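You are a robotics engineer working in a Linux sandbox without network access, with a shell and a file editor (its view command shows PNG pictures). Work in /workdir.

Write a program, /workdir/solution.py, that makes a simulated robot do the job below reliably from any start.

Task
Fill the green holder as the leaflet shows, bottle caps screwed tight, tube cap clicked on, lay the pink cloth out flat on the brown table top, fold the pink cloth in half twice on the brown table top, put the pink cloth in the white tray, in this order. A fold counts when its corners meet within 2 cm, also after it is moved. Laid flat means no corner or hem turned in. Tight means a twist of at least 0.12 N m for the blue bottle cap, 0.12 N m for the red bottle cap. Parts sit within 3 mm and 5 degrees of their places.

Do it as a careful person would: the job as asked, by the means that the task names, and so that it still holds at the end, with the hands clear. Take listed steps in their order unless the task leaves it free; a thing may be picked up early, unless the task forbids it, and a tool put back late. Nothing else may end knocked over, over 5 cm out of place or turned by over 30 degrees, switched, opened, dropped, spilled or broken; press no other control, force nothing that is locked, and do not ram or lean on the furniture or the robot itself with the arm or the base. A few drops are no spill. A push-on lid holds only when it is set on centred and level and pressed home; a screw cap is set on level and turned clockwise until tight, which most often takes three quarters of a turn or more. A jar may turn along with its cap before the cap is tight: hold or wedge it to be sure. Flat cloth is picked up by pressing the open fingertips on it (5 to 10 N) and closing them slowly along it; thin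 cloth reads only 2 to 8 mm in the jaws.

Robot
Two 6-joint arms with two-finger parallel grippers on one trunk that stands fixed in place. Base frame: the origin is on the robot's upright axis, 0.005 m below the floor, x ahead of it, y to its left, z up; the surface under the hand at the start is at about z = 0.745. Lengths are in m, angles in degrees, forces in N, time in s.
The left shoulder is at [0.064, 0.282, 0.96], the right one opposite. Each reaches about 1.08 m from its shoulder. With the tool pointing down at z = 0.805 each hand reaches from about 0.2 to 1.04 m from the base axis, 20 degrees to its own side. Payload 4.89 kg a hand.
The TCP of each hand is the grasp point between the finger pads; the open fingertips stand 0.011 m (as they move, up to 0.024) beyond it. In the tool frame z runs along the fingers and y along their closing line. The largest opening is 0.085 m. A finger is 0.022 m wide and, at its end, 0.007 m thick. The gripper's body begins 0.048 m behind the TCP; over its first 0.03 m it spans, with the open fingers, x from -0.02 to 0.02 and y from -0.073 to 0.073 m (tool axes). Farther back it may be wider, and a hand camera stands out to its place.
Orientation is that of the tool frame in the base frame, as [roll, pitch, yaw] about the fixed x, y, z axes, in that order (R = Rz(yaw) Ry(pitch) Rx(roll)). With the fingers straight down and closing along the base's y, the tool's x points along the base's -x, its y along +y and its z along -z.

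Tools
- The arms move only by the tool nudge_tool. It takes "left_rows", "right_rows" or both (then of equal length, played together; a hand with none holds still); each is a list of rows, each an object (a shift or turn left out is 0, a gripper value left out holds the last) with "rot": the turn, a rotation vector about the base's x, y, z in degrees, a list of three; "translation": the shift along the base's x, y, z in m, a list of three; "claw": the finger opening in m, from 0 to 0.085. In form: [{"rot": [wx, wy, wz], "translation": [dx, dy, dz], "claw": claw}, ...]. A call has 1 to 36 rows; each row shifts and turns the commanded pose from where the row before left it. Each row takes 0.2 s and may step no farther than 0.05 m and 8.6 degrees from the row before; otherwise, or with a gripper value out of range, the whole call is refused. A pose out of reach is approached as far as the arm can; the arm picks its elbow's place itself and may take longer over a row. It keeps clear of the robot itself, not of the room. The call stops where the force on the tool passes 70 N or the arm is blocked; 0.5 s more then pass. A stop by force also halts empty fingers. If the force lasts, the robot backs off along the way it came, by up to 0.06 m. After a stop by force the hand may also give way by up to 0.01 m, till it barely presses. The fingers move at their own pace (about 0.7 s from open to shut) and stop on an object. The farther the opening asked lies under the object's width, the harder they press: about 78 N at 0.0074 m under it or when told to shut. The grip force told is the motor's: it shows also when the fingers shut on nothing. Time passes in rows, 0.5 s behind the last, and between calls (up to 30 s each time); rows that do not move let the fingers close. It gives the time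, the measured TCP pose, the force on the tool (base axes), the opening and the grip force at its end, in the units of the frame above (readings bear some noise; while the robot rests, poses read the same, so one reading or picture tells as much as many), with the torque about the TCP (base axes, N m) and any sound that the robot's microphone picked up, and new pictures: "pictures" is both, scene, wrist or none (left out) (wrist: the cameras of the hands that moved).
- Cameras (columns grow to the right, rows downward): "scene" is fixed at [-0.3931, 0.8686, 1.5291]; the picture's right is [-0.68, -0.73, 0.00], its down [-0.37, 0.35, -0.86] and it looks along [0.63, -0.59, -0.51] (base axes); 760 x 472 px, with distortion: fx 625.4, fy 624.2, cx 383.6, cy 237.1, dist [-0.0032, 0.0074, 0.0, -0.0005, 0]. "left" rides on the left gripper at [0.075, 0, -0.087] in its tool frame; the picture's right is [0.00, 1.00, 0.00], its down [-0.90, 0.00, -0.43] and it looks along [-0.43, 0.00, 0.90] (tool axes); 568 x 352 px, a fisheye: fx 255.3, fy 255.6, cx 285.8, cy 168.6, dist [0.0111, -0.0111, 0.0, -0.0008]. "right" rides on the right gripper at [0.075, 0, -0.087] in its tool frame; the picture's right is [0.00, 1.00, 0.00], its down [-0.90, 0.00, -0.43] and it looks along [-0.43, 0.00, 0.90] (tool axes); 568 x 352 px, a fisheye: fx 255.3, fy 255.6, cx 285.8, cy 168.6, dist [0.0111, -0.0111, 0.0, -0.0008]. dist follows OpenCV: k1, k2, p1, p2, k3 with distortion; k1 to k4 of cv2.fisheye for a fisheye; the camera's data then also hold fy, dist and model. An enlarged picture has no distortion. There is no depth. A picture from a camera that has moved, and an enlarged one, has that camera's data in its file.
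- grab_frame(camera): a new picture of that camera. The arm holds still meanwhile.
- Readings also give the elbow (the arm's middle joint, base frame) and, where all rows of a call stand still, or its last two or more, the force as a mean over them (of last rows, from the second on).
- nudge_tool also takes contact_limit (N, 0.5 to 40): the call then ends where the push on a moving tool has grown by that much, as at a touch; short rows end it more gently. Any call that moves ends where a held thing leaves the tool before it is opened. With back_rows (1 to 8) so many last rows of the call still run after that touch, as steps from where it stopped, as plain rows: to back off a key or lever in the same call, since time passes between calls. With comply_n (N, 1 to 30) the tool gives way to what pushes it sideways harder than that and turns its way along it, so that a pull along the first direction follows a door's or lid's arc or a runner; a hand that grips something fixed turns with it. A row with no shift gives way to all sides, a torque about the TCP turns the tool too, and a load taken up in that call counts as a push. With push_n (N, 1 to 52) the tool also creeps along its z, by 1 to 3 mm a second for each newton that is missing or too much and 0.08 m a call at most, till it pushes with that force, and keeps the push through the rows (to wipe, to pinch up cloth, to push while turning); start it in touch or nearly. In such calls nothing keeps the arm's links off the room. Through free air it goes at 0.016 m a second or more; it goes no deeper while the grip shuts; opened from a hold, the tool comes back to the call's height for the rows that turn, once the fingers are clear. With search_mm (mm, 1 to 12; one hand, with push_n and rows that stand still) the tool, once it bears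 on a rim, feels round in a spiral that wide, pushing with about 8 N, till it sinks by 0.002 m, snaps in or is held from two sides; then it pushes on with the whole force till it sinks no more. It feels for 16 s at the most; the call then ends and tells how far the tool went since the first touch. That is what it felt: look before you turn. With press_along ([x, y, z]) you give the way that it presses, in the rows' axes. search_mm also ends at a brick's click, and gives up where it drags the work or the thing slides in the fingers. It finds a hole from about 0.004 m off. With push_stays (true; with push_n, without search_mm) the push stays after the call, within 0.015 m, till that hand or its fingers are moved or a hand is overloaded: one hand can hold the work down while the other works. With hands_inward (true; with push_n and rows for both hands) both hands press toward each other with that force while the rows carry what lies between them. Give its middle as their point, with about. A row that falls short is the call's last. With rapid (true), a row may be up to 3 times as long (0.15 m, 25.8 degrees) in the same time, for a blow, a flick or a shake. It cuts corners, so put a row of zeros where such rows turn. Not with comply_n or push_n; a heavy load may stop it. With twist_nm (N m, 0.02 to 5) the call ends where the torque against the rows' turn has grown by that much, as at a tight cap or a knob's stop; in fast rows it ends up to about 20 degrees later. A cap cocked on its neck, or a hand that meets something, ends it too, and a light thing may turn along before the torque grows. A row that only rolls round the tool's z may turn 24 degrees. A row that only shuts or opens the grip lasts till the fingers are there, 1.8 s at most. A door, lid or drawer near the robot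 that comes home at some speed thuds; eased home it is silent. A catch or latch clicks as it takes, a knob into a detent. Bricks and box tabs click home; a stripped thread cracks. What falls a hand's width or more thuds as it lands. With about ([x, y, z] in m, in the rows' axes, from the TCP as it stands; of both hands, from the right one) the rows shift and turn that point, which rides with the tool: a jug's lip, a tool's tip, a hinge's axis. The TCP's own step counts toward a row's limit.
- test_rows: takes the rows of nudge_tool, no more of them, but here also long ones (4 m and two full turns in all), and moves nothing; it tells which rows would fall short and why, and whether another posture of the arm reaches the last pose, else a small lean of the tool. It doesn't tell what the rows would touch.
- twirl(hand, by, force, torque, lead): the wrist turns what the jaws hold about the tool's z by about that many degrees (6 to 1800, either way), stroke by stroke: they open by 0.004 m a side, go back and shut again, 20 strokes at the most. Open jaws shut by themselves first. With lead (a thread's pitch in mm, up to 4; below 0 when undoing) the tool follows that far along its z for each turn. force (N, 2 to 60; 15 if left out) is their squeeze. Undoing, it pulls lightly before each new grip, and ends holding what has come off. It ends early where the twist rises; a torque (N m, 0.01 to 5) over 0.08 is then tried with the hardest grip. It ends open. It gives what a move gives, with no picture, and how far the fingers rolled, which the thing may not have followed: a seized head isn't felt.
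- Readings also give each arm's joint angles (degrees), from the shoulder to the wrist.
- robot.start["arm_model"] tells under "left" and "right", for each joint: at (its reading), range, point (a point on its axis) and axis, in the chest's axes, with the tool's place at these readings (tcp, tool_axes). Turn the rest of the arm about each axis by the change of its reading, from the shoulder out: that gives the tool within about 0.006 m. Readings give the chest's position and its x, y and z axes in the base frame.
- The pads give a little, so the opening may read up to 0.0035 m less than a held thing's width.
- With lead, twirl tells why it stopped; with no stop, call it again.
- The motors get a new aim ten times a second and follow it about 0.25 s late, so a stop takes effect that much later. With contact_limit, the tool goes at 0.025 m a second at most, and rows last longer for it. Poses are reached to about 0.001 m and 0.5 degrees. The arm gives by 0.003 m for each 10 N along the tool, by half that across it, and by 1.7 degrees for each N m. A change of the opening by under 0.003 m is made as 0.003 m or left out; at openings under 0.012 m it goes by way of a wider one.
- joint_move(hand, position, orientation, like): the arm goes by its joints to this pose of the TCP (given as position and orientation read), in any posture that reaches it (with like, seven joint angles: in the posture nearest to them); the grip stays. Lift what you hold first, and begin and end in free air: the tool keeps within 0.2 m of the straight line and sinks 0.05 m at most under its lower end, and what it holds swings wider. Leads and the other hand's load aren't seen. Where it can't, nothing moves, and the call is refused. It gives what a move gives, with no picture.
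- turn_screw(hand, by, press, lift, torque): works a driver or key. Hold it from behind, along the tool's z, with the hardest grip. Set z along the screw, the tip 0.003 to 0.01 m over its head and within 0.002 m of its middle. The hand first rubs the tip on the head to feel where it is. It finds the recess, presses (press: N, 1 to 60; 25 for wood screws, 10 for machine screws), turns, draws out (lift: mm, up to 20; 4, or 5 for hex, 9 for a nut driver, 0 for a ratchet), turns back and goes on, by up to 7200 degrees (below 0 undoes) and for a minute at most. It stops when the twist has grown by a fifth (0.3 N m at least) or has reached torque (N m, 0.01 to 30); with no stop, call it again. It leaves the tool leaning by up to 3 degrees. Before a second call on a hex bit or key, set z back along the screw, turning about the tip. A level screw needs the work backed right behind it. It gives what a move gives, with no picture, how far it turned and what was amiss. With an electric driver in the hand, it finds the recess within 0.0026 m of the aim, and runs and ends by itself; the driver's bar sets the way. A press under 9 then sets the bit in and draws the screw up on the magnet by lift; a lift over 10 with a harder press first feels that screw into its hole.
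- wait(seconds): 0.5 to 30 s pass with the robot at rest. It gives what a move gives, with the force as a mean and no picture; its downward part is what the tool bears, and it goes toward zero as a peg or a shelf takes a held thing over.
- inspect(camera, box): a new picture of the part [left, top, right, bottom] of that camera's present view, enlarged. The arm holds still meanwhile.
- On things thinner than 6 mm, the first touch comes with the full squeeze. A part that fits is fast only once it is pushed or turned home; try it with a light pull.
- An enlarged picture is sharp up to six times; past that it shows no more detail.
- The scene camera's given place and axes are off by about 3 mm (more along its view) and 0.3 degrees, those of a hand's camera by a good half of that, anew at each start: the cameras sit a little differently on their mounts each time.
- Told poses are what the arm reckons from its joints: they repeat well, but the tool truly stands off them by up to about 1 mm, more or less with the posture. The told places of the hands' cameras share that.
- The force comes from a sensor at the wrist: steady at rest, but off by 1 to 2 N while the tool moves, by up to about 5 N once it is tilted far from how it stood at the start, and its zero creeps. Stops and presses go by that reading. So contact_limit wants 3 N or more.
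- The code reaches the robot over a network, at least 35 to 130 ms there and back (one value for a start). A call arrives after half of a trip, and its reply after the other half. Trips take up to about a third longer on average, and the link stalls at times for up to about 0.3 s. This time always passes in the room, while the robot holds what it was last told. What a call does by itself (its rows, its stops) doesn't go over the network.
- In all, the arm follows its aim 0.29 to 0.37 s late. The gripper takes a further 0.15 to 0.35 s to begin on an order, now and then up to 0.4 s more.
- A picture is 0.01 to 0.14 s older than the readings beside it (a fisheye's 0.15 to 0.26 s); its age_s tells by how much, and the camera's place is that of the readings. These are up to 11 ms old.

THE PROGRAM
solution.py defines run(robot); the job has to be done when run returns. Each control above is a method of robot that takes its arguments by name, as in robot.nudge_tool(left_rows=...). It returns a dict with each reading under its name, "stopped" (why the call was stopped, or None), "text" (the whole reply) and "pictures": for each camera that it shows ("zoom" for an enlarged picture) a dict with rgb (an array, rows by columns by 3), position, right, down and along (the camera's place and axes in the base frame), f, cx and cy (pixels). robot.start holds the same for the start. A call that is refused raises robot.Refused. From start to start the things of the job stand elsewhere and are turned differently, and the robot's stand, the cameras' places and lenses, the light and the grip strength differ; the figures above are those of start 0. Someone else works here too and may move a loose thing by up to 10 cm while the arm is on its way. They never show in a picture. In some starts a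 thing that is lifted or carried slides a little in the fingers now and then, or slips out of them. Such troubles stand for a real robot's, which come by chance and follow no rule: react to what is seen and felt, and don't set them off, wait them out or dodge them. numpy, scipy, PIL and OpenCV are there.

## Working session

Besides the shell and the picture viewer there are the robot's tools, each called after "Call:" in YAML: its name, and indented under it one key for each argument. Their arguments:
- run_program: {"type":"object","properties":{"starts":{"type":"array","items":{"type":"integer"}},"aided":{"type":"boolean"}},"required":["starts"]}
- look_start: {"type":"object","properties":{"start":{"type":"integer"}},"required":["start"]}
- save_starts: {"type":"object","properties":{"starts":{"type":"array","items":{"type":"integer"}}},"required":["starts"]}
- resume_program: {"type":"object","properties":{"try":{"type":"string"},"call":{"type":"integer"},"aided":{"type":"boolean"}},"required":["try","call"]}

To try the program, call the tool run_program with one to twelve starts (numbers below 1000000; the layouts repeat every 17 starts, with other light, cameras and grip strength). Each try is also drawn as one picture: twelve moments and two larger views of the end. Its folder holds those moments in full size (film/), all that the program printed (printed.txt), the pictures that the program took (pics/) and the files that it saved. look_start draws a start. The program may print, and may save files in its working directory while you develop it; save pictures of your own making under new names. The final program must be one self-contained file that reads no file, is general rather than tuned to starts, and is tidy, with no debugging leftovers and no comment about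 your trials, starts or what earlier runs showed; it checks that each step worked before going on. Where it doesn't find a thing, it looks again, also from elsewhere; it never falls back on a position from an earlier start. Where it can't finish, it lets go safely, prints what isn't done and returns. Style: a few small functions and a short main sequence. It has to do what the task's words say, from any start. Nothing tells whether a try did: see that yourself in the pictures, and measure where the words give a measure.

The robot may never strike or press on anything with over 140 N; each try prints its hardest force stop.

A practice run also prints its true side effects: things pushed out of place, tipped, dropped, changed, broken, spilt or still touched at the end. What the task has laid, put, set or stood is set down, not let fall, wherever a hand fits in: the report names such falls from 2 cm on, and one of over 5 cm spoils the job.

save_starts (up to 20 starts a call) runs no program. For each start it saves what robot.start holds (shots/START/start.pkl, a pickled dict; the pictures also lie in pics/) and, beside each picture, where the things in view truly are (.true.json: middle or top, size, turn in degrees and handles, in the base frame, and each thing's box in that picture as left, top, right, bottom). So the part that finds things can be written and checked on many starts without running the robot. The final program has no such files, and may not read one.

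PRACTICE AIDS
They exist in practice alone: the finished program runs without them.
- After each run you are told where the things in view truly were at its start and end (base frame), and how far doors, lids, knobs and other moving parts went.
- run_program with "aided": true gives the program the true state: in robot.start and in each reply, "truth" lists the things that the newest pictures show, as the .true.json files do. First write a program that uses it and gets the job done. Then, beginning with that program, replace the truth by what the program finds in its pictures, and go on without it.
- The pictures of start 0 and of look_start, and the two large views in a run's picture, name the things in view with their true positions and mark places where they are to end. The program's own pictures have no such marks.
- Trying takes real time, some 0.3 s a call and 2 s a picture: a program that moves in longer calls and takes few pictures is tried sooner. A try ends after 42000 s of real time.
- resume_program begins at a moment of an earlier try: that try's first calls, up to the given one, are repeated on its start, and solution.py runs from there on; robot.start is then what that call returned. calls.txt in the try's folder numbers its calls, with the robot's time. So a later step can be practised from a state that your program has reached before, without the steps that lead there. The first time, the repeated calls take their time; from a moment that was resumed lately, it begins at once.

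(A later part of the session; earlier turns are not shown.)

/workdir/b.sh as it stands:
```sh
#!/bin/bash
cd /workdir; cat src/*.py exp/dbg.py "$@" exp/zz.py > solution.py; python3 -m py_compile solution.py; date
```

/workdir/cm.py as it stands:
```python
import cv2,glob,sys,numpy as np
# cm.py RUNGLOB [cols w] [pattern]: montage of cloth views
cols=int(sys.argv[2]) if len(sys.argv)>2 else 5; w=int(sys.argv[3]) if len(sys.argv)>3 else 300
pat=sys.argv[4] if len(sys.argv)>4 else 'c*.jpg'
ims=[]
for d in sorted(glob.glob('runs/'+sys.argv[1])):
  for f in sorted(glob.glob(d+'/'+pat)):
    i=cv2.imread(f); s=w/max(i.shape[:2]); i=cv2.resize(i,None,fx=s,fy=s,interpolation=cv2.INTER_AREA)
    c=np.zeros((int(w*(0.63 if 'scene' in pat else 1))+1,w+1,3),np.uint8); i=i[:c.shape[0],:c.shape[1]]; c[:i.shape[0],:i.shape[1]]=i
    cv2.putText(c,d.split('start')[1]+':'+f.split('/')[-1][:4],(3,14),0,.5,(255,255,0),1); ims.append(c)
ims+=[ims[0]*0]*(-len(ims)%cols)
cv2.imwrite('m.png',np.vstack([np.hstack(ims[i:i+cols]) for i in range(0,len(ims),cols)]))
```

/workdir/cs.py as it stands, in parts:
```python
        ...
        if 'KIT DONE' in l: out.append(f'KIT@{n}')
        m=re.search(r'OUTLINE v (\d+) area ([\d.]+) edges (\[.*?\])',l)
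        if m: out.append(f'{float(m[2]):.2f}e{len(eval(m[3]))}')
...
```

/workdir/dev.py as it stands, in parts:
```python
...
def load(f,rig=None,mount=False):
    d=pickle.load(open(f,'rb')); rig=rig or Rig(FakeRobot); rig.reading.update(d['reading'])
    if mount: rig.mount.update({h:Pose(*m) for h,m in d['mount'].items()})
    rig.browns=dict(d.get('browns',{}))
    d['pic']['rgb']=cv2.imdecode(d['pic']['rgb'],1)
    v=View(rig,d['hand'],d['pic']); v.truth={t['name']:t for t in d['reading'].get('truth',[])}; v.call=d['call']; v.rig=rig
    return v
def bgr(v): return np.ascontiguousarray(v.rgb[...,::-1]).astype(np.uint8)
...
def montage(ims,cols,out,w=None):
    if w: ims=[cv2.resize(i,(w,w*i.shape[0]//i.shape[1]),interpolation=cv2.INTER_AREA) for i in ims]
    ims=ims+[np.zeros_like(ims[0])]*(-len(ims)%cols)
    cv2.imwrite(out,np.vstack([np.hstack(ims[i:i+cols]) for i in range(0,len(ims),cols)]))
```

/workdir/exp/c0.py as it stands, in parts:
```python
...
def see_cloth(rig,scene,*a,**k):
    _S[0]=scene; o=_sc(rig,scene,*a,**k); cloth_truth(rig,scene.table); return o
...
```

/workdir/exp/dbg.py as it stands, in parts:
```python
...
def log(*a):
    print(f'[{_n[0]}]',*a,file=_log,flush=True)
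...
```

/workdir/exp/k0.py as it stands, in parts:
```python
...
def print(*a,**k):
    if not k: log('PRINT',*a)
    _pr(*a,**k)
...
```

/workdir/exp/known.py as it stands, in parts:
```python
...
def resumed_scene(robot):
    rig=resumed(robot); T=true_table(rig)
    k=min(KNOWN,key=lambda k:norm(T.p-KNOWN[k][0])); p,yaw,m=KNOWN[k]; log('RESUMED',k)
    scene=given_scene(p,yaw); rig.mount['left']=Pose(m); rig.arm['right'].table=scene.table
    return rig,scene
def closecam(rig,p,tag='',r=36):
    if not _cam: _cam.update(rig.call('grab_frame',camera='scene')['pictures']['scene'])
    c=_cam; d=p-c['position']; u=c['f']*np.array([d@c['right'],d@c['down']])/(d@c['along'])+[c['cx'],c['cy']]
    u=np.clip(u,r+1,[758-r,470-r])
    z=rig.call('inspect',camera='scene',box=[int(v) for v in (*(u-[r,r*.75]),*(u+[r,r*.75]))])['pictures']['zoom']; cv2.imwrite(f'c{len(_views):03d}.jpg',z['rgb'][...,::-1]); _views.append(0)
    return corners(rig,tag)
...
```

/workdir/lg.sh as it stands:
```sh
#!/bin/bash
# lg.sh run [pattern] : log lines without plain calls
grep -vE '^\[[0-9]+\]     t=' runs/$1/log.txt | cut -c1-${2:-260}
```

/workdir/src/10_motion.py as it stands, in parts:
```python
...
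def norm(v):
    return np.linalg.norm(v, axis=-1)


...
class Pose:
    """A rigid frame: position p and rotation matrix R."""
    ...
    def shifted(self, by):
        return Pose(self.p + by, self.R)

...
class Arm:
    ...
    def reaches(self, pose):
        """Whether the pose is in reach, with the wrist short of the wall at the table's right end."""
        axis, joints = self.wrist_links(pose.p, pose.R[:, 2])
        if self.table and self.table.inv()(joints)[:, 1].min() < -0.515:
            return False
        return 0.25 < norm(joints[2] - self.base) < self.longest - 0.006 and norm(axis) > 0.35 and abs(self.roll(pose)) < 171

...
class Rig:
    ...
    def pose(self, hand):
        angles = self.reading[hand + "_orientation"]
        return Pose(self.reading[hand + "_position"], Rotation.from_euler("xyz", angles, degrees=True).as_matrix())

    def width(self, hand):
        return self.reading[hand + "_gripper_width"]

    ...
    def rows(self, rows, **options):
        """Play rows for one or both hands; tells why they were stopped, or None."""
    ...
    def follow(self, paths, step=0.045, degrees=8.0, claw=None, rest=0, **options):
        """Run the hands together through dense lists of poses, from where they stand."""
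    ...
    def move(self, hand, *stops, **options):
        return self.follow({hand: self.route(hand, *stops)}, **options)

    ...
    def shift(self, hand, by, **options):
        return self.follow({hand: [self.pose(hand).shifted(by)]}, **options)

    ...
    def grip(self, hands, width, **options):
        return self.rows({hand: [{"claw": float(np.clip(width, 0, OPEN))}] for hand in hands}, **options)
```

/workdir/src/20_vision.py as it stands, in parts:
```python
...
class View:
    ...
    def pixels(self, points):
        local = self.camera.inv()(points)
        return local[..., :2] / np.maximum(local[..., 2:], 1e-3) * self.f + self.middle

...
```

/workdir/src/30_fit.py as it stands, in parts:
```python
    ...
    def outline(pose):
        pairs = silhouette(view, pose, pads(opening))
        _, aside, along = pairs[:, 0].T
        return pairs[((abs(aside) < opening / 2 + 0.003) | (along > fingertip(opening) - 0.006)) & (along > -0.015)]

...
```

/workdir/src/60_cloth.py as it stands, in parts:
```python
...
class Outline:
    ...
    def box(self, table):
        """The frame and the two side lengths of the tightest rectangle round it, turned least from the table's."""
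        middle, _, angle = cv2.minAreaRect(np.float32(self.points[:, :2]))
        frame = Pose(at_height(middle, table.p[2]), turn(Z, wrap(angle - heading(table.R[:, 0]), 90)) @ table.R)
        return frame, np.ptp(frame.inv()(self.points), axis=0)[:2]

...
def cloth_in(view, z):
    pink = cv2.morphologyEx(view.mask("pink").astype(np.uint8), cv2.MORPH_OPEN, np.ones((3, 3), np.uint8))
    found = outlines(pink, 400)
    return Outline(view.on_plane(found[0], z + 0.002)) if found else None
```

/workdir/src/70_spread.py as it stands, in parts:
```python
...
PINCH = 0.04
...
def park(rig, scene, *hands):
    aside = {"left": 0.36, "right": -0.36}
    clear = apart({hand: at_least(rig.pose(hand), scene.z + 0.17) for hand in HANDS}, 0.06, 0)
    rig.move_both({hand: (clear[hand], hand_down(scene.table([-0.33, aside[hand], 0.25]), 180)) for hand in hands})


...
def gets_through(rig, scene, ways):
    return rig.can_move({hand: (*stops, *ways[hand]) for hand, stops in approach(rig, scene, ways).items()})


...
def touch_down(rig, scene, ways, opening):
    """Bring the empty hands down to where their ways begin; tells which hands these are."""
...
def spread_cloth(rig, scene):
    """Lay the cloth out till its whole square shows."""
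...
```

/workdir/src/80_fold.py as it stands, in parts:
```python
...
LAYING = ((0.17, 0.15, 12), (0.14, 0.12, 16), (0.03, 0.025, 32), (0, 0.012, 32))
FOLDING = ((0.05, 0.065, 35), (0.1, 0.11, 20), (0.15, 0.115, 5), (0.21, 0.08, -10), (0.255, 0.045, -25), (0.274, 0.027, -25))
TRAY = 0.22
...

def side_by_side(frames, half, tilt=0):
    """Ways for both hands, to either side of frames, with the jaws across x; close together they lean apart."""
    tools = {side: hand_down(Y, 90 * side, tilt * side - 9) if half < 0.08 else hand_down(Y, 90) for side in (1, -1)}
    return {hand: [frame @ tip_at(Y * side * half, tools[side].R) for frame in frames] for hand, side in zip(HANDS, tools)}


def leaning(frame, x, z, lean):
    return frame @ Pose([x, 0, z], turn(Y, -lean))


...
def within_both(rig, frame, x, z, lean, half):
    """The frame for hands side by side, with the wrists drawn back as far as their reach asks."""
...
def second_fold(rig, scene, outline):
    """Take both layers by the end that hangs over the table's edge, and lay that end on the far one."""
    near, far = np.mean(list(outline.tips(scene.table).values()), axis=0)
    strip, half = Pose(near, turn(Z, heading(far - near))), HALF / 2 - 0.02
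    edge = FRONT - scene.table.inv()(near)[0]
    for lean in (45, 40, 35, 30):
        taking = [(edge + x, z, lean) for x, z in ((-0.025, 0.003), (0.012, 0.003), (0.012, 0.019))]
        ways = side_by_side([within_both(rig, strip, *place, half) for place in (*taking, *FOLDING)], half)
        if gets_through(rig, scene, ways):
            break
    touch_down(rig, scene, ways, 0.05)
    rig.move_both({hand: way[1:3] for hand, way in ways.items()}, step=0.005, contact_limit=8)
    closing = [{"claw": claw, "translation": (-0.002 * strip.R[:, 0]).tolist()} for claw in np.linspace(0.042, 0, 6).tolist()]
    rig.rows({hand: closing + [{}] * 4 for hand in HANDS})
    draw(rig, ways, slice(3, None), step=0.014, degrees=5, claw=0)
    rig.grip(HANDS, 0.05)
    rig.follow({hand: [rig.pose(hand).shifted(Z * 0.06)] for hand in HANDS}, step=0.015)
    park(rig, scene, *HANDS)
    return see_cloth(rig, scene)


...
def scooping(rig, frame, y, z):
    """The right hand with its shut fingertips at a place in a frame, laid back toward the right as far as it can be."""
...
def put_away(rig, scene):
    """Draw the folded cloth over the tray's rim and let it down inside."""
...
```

```bash
cd /workdir && grep -n "w0\.\|STEP\|PINCH" runs/051_start10/log.txt | sed -n '/^[0-9]*:\[5[2-9]\]/p' | sed -E 's/\[[-0-9., ]+\] F/F/g; s/T\[[^]]*\]//g' | cut -c1-250; for s in 7 14 13 15 9 10; do grep -A14 'STEP second_fold' runs/047_start$s/log.txt | grep -E "r:" | tail -7 | sed -E 's/.*r:(\[[^]]*\]).*F(\[[^]]*\]).*(w[0-9.]+ g[0-9.]+).*/\2 \3/' | tr '\n' '|'; echo; done
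```

```text
50:[52]     t=656.6 w=159 nudge  l:[0.3944, 0.0207, 0.7869] F[1.7, -0.1, 0.2]  w0.0499 g0.1 r:[0.3896, -0.0976, 0.7865] F[2.7, -0.8, 1.5]  w0.0499 g0.0 
51:[53]     t=658.5 w=160 nudge {'contact_limit': 8} l:[0.3951, 0.0198, 0.7575] F[1.4, 0.1, 0.8]  w0.0499 g0.0 r:[0.3897, -0.097, 0.7575] F[2.4, -0.6, 1.8]  w0.0499 g0.0 
52:[54]     t=661.6 w=167 nudge {'contact_limit': 8} l:[0.4338, 0.0191, 0.7744] F[1.3, -0.6, 0.3]  w0.0499 g0.0 r:[0.4292, -0.099, 0.7744] F[1.9, -0.7, 1.2]  w0.0499 g0.0 
53:[55]     t=664.4 w=180 nudge  l:[0.4222, 0.0192, 0.7745] F[1.4, 0.2, 0.2]  w0.0023 g28.1 r:[0.4168, -0.0983, 0.7746] F[1.8, -0.8, 1.4]  w0.0023 g54.3 
55:[57]     t=670.2 w=212 nudge  l:[0.6977, 0.0078, 0.785] F[0.2, -0.5, -0.5]  w0.0023 g28.1 r:[0.6928, -0.1102, 0.7847] F[-0.5, 0.4, -0.3]  w0.0023 g54.5 
57:[59]     t=672.0 w=221 nudge  l:[0.6976, 0.0077, 0.7849] F[-0.1, -0.3, -0.4]  w0.0503 g0.1 r:[0.6927, -0.1103, 0.7847] F[-0.4, 0.3, -0.3]  w0.0503 g0.0 
[-3.2, -0.2, -0.3] w0.0408 g0.1|[-3.3, -0.4, -0.1] w0.0408 g0.1|[-3.3, 0.1, -0.3] w0.0041 g47.2|[-0.7, -0.1, 0.1] w0.0036 g46.4|[-0.9, -0.1, 0.3] w0.0296 g0.1|[-0.8, -0.7, -0.4] w0.0296 g0.1|[-0.3, -0.6, 0.6] w0.0848 g0.2|
[-3.0, -1.6, -0.6] w0.0404 g0.0|[-2.9, -1.6, -0.5] w0.0404 g0.1|[-2.5, -2.1, -0.7] w0.0032 g21.0|[-0.4, -0.4, 0.0] w0.0032 g20.6|[-0.2, -0.3, -0.2] w0.0304 g0.0|[-0.6, -0.6, -0.5] w0.03 g0.1|[0.3, -0.5, 0.1] w0.0853 g0.1|
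[0.4, -0.5, 1.9] w0.04 g0.0|[0.5, -1.8, 1.2] w0.04 g0.3|[-0.2, -1.4, 0.8] w0.0048 g16.9|[-0.1, 0.5, 0.6] w0.0044 g17.4|[-0.1, 0.3, 0.5] w0.0296 g0.0|[-0.4, 0.3, 0.6] w0.0296 g0.1|[-0.7, 0.4, -0.2] w0.0852 g0.2|
[-0.1, -1.0, 1.0] w0.0403 g0.0|[-0.9, -2.4, -0.4] w0.0403 g0.2|[-0.7, -2.2, -0.6] w0.0038 g9.5|[-0.3, 0.7, -0.8] w0.0038 g8.9|[-0.5, 0.3, -0.7] w0.0301 g0.1|[-0.4, 0.0, -0.2] w0.0301 g0.2|[-0.9, 0.2, -0.2] w0.0851 g0.1|
[0.9, 1.0, 2.1] w0.04 g0.0|[0.7, -0.2, 0.3] w0.04 g0.3|[0.6, 0.0, 0.6] w0.0016 g95.0|[0.5, 0.3, -0.2] w0.0016 g95.5|[0.3, 0.2, -0.1] w0.0294 g0.0|[0.5, 0.2, -0.3] w0.0294 g0.0|[0.3, -1.0, -0.2] w0.0848 g0.0|
[2.0, 1.5, 3.8] w0.0402 g0.1|[1.1, -0.2, 2.9] w0.0406 g0.1|[1.2, 0.1, 2.9] w0.002 g54.3|[0.9, 0.7, 1.6] w0.002 g55.5|[0.6, 0.6, 1.4] w0.03 g0.2|[0.0, 0.0, 0.9] w0.03 g0.1|[0.7, -0.2, -0.5] w0.085 g0.0|
```

```bash
cd /workdir && python3 - <<'E'
p='src/80_fold.py'; s=open(p).read()
s=s.replace('def side_by_side(frames, half, tilt=0):','def side_by_side(frames, half):').replace('90 * side, tilt * side - 9)','90 * side, -9)')
s=s.replace('''    for lean in (45, 40, 35, 30):
        taking = [(edge + x, z, lean) for x, z in ((-0.025, 0.003), (0.012, 0.003), (0.012, 0.019))]
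        ways = side_by_side([within_both(rig, strip, *place, half) for place in (*taking, *FOLDING)], half)
        if gets_through(rig, scene, ways):
            break
    touch_down(rig, scene, ways, 0.05)
''','''    folding = [within_both(rig, strip, *place, half) for place in FOLDING]
    options = (side_by_side([leaning(strip, edge + x, z, lean) for x, z in TAKING] + folding, half) for lean in (45, 40, 35, 30))
    ways = next((ways for ways in options if gets_through(rig, scene, ways)), None)
    touch_down(rig, scene, ways, 0.05)
''').replace('FOLDING = (','TAKING = ((-0.025, 0.003), (0.012, 0.003), (0.012, 0.019))\nFOLDING = (')
open(p,'w').write(s)
p='src/10_motion.py'; s=open(p).read()
s=s.replace('return 0.25 < norm(joints[2]','return 0.2 < norm(joints[2]')
open(p,'w').write(s)
E
cat > exp/g5.py <<'E'
def scoop2(rig,scene,outline,lean,slide,opening=PINCH,dx=0.0):
    global SCOOP_LEAN
    SCOOP_LEAN=lean
    frame, sides = outline.box(scene.table); frame=frame@Pose([dx,0,0])
    y = -sides[1] / 2 - 0.002 + (opening/2*np.cos(np.radians(lean))-0.0134)
    rig.move("right", scooping(rig, frame, y, 0.12), scooping(rig, frame, y, 0.018+opening/2*np.sin(np.radians(lean))), claw=opening)
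    rig.shift("right", -Z * 0.02, step=0.003, contact_limit=3)
    start=rig.pose('right')
    rig.follow({"right": [rig.pose("right").shifted(frame.R @ (0, by, 0.0005)) for by in (0, slide)]}, step=0.006)
    closecam(rig,rig.pose('right')(Z*.02),'slid',30)
    rig.rows({"right": [{"claw": opening * share} for share in (2 / 3, 1 / 3, 0)] + [{}] * 3})
    w=rig.width('right'); g=rig.reading['right_grip_force']
    rig.shift('right',frame.R@(0,-0.04 if w>.003 else -.01,0.005),step=.006)
    closecam(rig,rig.pose('right')(Z*.02),'drawn',30)
    log('SCOOP',lean,slide,opening,'w',w,g,rig.width('right'))
    rig.grip(["right"], 0.03)
    rig.shift("right", -rig.pose("right").R[:, 2] * 0.02 + Z * 0.05, step=0.01)
def run(robot):
    rig,scene=resumed_scene(robot)
    o=spread_cloth(rig,scene); log('FLAT',rig.reading['time'])
    for f in (first_fold,second_fold):
        o=f(rig,scene,o); log('STEP',f.__name__,rig.reading['time'],o.box(scene.table)[1],round(o.open,3))
    park(rig,scene,'left')
    for a in ((48,.05),):
        o=see_cloth(rig,scene,'right'); log('BOX',o.box(scene.table)[1])
        scoop2(rig,scene,o,*a)
    o=put_away(rig,scene); log('STEP put',rig.reading['time'],o.box(scene.table)[1],round(o.open,3))
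E
./b.sh exp/k0.py exp/c0.py exp/res.py exp/known.py exp/g5.py
```

```text
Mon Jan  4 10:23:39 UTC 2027
```

Call:
resume_program:
  try: "runs/047_start10"
  call: 224
  aided: true

```text
start 10: the program ran to its end; ended at 727 s after 63 calls; force stops 0; side effects: none; picture: runs/055_start10/film.png
truly, at the start (base frame, m): cleaner dropper bottle middle [0.646, 0.278, 0.777], turned -122.0 degrees; anti-static dropper bottle middle [0.571, 0.332, 0.777], turned -171.0 degrees; yellow dusting brush middle [0.522, 0.293, 0.744], turned 90.0 degrees; purple swab tube middle [0.527, 0.206, 0.773], turned 81.0 degrees; orange dust blower middle [0.648, -0.017, 0.783], turned -34.0 degrees; teal polishing block middle [0.588, 0.444, 0.763], turned 143.0 degrees; blue bottle cap middle [0.576, 0.174, 0.748], turned -175.0 degrees; red bottle cap middle [0.555, 0.037, 0.748], turned -148.0 degrees; white tube cap middle [0.656, 0.124, 0.745], turned 1.0 degrees; pink cloth middle [0.658, -0.137, 0.753], its own corners [[0.667, -0.08, 0.738], [0.727, -0.158, 0.738], [0.715, -0.253, 0.738], [0.602, -0.123, 0.742]], 29% lying open; brown table top top [0.774, -0.081, 0.737], turned -93.0 degrees; tray top [0.607, -0.403, 0.741], turned -93.0 degrees; white tray middle [0.607, -0.403, 0.747], turned -93.0 degrees; wiping kit leaflet middle [0.914, 0.103, 0.869], turned -92.0 degrees
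truly, at the end (base frame, m): cleaner dropper bottle middle [0.734, 0.335, 0.781], turned -91.0 degrees; anti-static dropper bottle middle [0.732, 0.289, 0.781], turned -92.0 degrees; yellow dusting brush middle [0.73, 0.255, 0.798], turned 103.0 degrees; purple swab tube middle [0.729, 0.225, 0.777], turned 21.0 degrees; orange dust blower middle [0.727, 0.183, 0.787], turned -68.0 degrees; teal polishing block middle [0.724, 0.136, 0.767], turned 87.0 degrees; blue bottle cap middle [0.734, 0.335, 0.815], turned -70.0 degrees; red bottle cap middle [0.732, 0.289, 0.815], turned -32.0 degrees; white tube cap middle [0.729, 0.225, 0.811], turned -61.0 degrees; pink cloth middle [0.611, -0.387, 0.747], its own corners [[0.677, -0.325, 0.748], [0.689, -0.327, 0.749], [0.685, -0.324, 0.747], [0.681, -0.314, 0.745]], 27% lying open; brown table top top [0.774, -0.081, 0.737], turned -93.0 degrees; tray top [0.607, -0.403, 0.741], turned -93.0 degrees; white tray middle [0.607, -0.403, 0.747], turned -93.0 degrees
```

```bash
cd /workdir && ./lg.sh 055_start10 170 | grep -v OUTLINE; python3 cm.py '055*' 5 300; python3 cs.py '047*' | grep -v '^  '
```

```text
[0] RESUMED 10
[3] CLOTH  [[-0.306, 0.155, 0.002], [-0.025, 0.122, 0.006], [-0.025, -0.15, 0.005], [-0.316, -0.141, 0.002]] 0.92 0.747
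[11] CLOTH  [[-0.311, 0.147, 0.002], [-0.016, 0.13, 0.003], [-0.029, -0.158, 0.005], [-0.326, -0.148, 0.002]] 0.98 0.745
[11] FLAT 613.9
[16] PINCH [('left', 0.002, 54.3, 0.8, 73, 0), ('right', 0.002, 54.3, 0.8, 104, 0)]
[23] CLOTH  [[-0.364, 0.095, -0.004], [-0.362, 0.098, 0.003], [-0.07, 0.097, 0.008], [-0.069, 0.097, 0.007]] 0.51 0.751
[23] STEP first_fold 645.1 [0.2999 0.1509] 0.486
[24] NOGO right hand would fall short: row 11, 12 (row 11: the arm would meet the robot's body; short by 0.016 m and 0.0 degrees; no clear posture reaches the last pose f
[35] CLOTH  [[-0.076, 0.097, 0.01], [-0.062, 0.097, 0.008], [-0.07, 0.097, 0.005], [-0.069, 0.097, 0.004]] 0.27 0.755
[35] STEP second_fold 673.0 [0.1558 0.1556] 0.258
[38] CLOTH  [[-0.076, 0.097, 0.01], [-0.062, 0.097, 0.008], [-0.07, 0.097, 0.005], [-0.069, 0.097, 0.004]] 0.27 0.755
[38] BOX [0.1561 0.1558]
[43] CLOTH slid [[-0.075, 0.102, 0.009], [-0.062, 0.103, 0.007], [-0.07, 0.102, 0.005], [-0.068, 0.102, 0.004]] 0.25 0.761
[46] CLOTH drawn [[-0.078, 0.066, 0.008], [-0.064, 0.066, 0.007], [-0.07, 0.066, 0.005], [-0.07, 0.071, 0.004]] 0.24 0.782
[46] SCOOP 48 0.05 0.04 w 0.0047 11.0 0.0047
[53] CLOTH  [[-0.078, 0.066, 0.008], [-0.065, 0.066, 0.008], [-0.07, 0.066, 0.006], [-0.071, 0.071, 0.004]] 0.26 0.76
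[62] CLOTH  [[-0.083, -0.249, 0.012], [-0.071, -0.25, 0.013], [-0.075, -0.247, 0.011], [-0.08, -0.237, 0.009]] 0.27 0.767
[62] STEP put 726.7 [0.1541 0.1602] 0.258
047_start0 [0.76276, -0.07362, 0.74516] 4.9082165 KIT@169 0.32e0 SHAKE 0.36e0 0.45e0 !was not caught 0.38e0 SHAKE 0.36e0 0.43e1 0.76e2 EDGE !was not caught 0.69e0 SHAKE 0.49e0 0.52e1 0.87e4 0.91e4 0.93e4 CRASH
047_start10 [0.77226, -0.08081, 0.73586] -2.855212 KIT@169 0.29e0 SHAKE 0.43e0 0.42e1 0.82e3 EDGE 0.93e4 0.98e4 FLAT@224(skew -2) 0.49e2 
047_start11 [0.77418, -0.08988, 0.72986] -2.288645 KIT@169 0.30e0 SHAKE 0.31e0 0.40e0 0.31e1 EDGE 0.46e2 EDGE 0.66e1 EDGE !was not caught 0.62e0 SHAKE 0.43e0 0.62e0 0.80e2 EDGE 0.85e2 EDGE CRASH
047_start13 [0.81284, -0.1005, 0.74886] -0.1596472 KIT@177 0.27e0 SHAKE 0.50e0 0.52e1 !was not caught 0.47e1 EDGE 0.90e2 EDGE 0.88e2 EDGE 0.93e4 0.99e4 FLAT@254(skew -1) 0.49e2 
047_start14 [0.85762, 0.02251, 0.74506] 5.82347983 KIT@172 0.28e0 SHAKE 0.36e0 0.50e1 0.71e1 EDGE 0.92e4 0.97e4 0.98e4 FLAT@234(skew 3) 0.49e2 
047_start15 [0.80267, -0.01862, 0.74246] -3.571800 KIT@175 0.31e0 SHAKE 0.41e0 0.60e1 0.69e1 EDGE 0.89e4 0.93e4 0.94e4 0.94e4 FLAT@244(skew 11) 0.48e2 
047_start16 [0.91478, -0.01808, 0.74866] 2.3547004 KIT@111 0.29e0 SHAKE 0.37e0 0.65e1 0.61e0 SHAKE 0.53e0 0.47e1 0.68e1 EDGE !t at the cloth 0.68e1 SHAKE 0.29e0 0.42e0 0.44e1 EDGE 0.45e2 SHAKE 0.38e0 0.53e2 !as slipped out 0.24e0 SHAKE 0.30e0 !t at the cloth CRASH
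047_start6 [0.80557, -0.05801, 0.74136] -6.073125 KIT@168 0.30e0 SHAKE 0.29e0 0.46e1 0.37e1 EDGE 0.52e2 EDGE 0.51e1 SHAKE 0.27e0 0.64e0 0.62e1 EDGE !was not caught 0.57e0 SHAKE 0.46e0 0.54e3 0.86e3 EDGE !was not caught CRASH
047_start7 [0.82303, -0.08517, 0.73566] 0.8037870 KIT@178 0.29e0 SHAKE 0.42e0 0.40e1 !as slipped out 0.30e0 SHAKE 0.57e0 0.47e1 0.70e1 EDGE 0.93e4 0.95e4 0.96e4 FLAT@273(skew 3) 0.49e2 
047_start9 [0.80515, -0.13137, 0.73986] -5.236194 KIT@168 0.30e0 SHAKE 0.44e0 0.42e1 0.92e4 0.98e4 FLAT@211(skew -1) 0.50e2 
```

View /workdir/m.png

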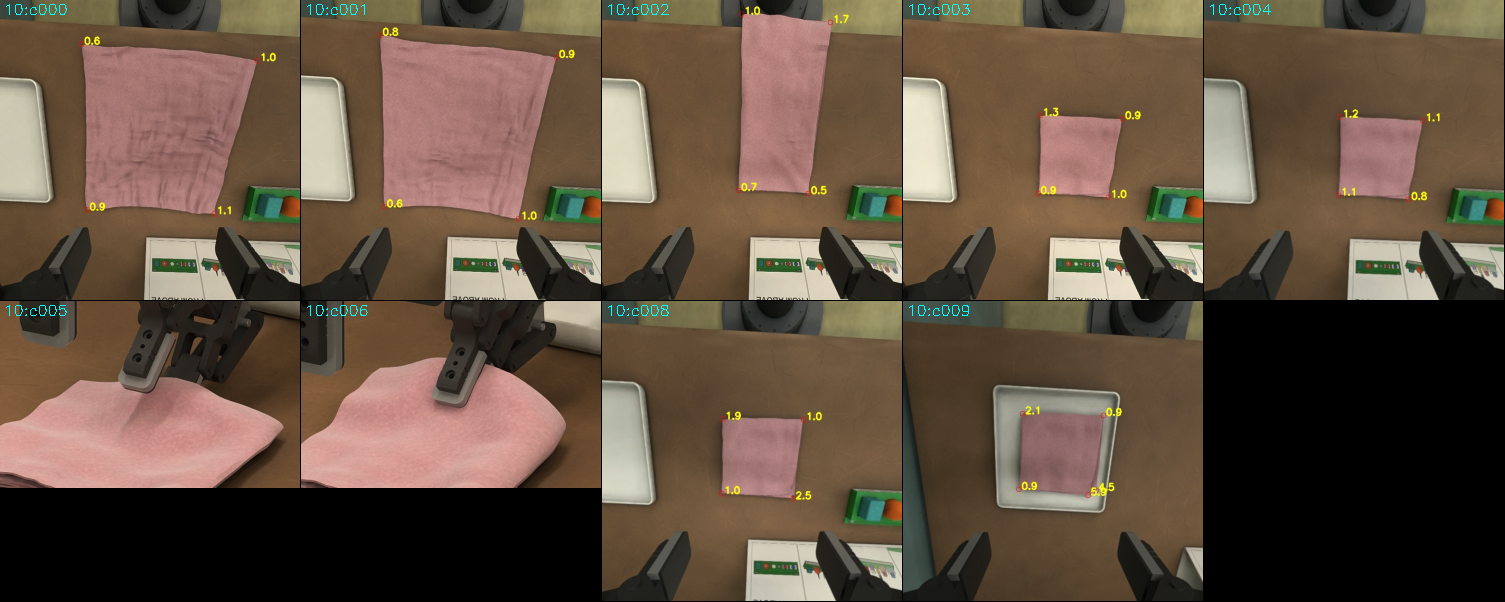

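```bash
cd /workdir && cat > miss.py <<'E'
from dev import *
import re
ims=[]
for d in sorted(glob.glob('runs/'+sys.argv[1])):
    L=open(d+'/log.txt').read().split('\n'); v=None
    for i,l in enumerate(L):
        m=re.search(r'OUTLINE v (\d+)',l)
        if m: v=int(m[1])
        if 'PRINT' in l and re.search(sys.argv[2],l) and v is not None:
            j=max(k for k in range(i) if "'push_n': 7" in L[k]); view=load(f'{d}/view{v:03d}.pkl',mount=True); im=bgr(view)
            print(d[5:],v,*[re.sub(r'\[[-0-9., ]+\] F','F',re.sub(r' T\[[^]]*\]|t=\S+ w=\S+ nudge','',L[k]))[:200] for k in (j-1,j)],sep='\n  ')
            for h,p,o,w in re.findall(r'([lr]):(\[.*?\]) (\[.*?\]).*? w([\d.]+)',L[j]):
                P=Pose(eval(p),Rotation.from_euler('xyz',eval(o),degrees=True).as_matrix())
                for s in (1,-1):
                    q=view.pixels(P([[-.011,s*.02,.024],[.011,s*.02,.024]])).astype(int); cv2.line(im,tuple(q[0].tolist()),tuple(q[1].tolist()),(255,0,0) if h=='l' else (0,0,255),3)
            o=cloth_in(view,P.p[2]-.024); c=view.pixels(o.centre); im=cv2.getRectSubPix(im,(520,520),tuple(c.tolist())); cv2.putText(im,d[5:]+f' v{v}',(5,22),0,.8,(255,255,0),2); ims.append(im)
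montage(ims,3,'m.png',430)
E
python3 miss.py '047*' 'not caught'
```

```text
047_start0
  33
  [195]      {'contact_limit': 8} l:[0.5637, -0.1118, 0.7724] F[0.4, 0.1, 0.7] w0.0403 g0.0 
  [196]      {'push_n': 7} l:[0.5647, -0.1118, 0.772] F[-0.7, 3.6, 7.3] w0.0009 g0.8 
047_start0
  37
  [238]      {'contact_limit': 8} l:[0.6758, 0.0463, 0.7722] F[-0.3, 0.3, 0.5] w0.0403 g0.0 r:[0.6689, -0.2009, 0.7723] F[0.1, -0.3, 0.3] w0.0403 g0.1 
  [239]      {'push_n': 7} l:[0.6763, 0.0458, 0.7712] F[-0.1, -0.3, 7.8] w0.002 g77.6 r:[0.6696, -0.2006, 0.771] F[1.4, 0.4, 6.5] w0.0 g62.2 
047_start11
  36
  [231]      {'contact_limit': 8} l:[0.7374, 0.0198, 0.7571] F[-0.7, 0.5, 0.6] w0.0403 g0.2 r:[0.5021, -0.0463, 0.7571] F[-0.1, 0.2, 0.7] w0.0408 g0.1 
  [232]      {'push_n': 7} l:[0.7374, 0.0189, 0.7556] F[-1.7, 0.0, 8.3] w0.0024 g39.8 r:[0.5026, -0.046, 0.7559] F[-1.2, -0.8, 7.5] w0.0 g32.3 
047_start13
  37
  [203]      {'contact_limit': 8} l:[0.6096, -0.161, 0.7764] F[0.1, 0.0, 0.1] w0.0404 g0.0 
  [204]      {'push_n': 7} l:[0.6099, -0.1619, 0.7753] F[-0.5, 0.0, 8.8] w0.0016 g1.9 
047_start6
  39
  [263]      {'contact_limit': 8} l:[0.6984, -0.0053, 0.7684] F[0.4, -0.8, -0.3] w0.0399 g0.0 r:[0.5719, -0.2206, 0.7679] F[-0.1, 0.4, 0.3] w0.0397 g0.0 
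  [264]      {'push_n': 7} l:[0.6993, -0.0064, 0.7673] F[-0.8, -1.1, 6.7] w0.0013 g1.4 r:[0.5729, -0.2204, 0.7672] F[0.6, 1.1, 7.0] w0.0021 g87.9 
047_start6
  43
  [306]      {'contact_limit': 8} l:[0.7474, 0.0476, 0.7687] F[0.6, -0.6, -0.3] w0.0403 g0.0 r:[0.7114, -0.2029, 0.7682] F[-0.3, -0.3, 0.2] w0.0399 g0.0 
  [307]      {'push_n': 7} l:[0.7476, 0.0473, 0.7675] F[1.2, -2.3, 6.9] w0.0008 g87.6 r:[0.7127, -0.2026, 0.7673] F[0.8, 0.7, 6.0] w0.0027 g9.4 
```

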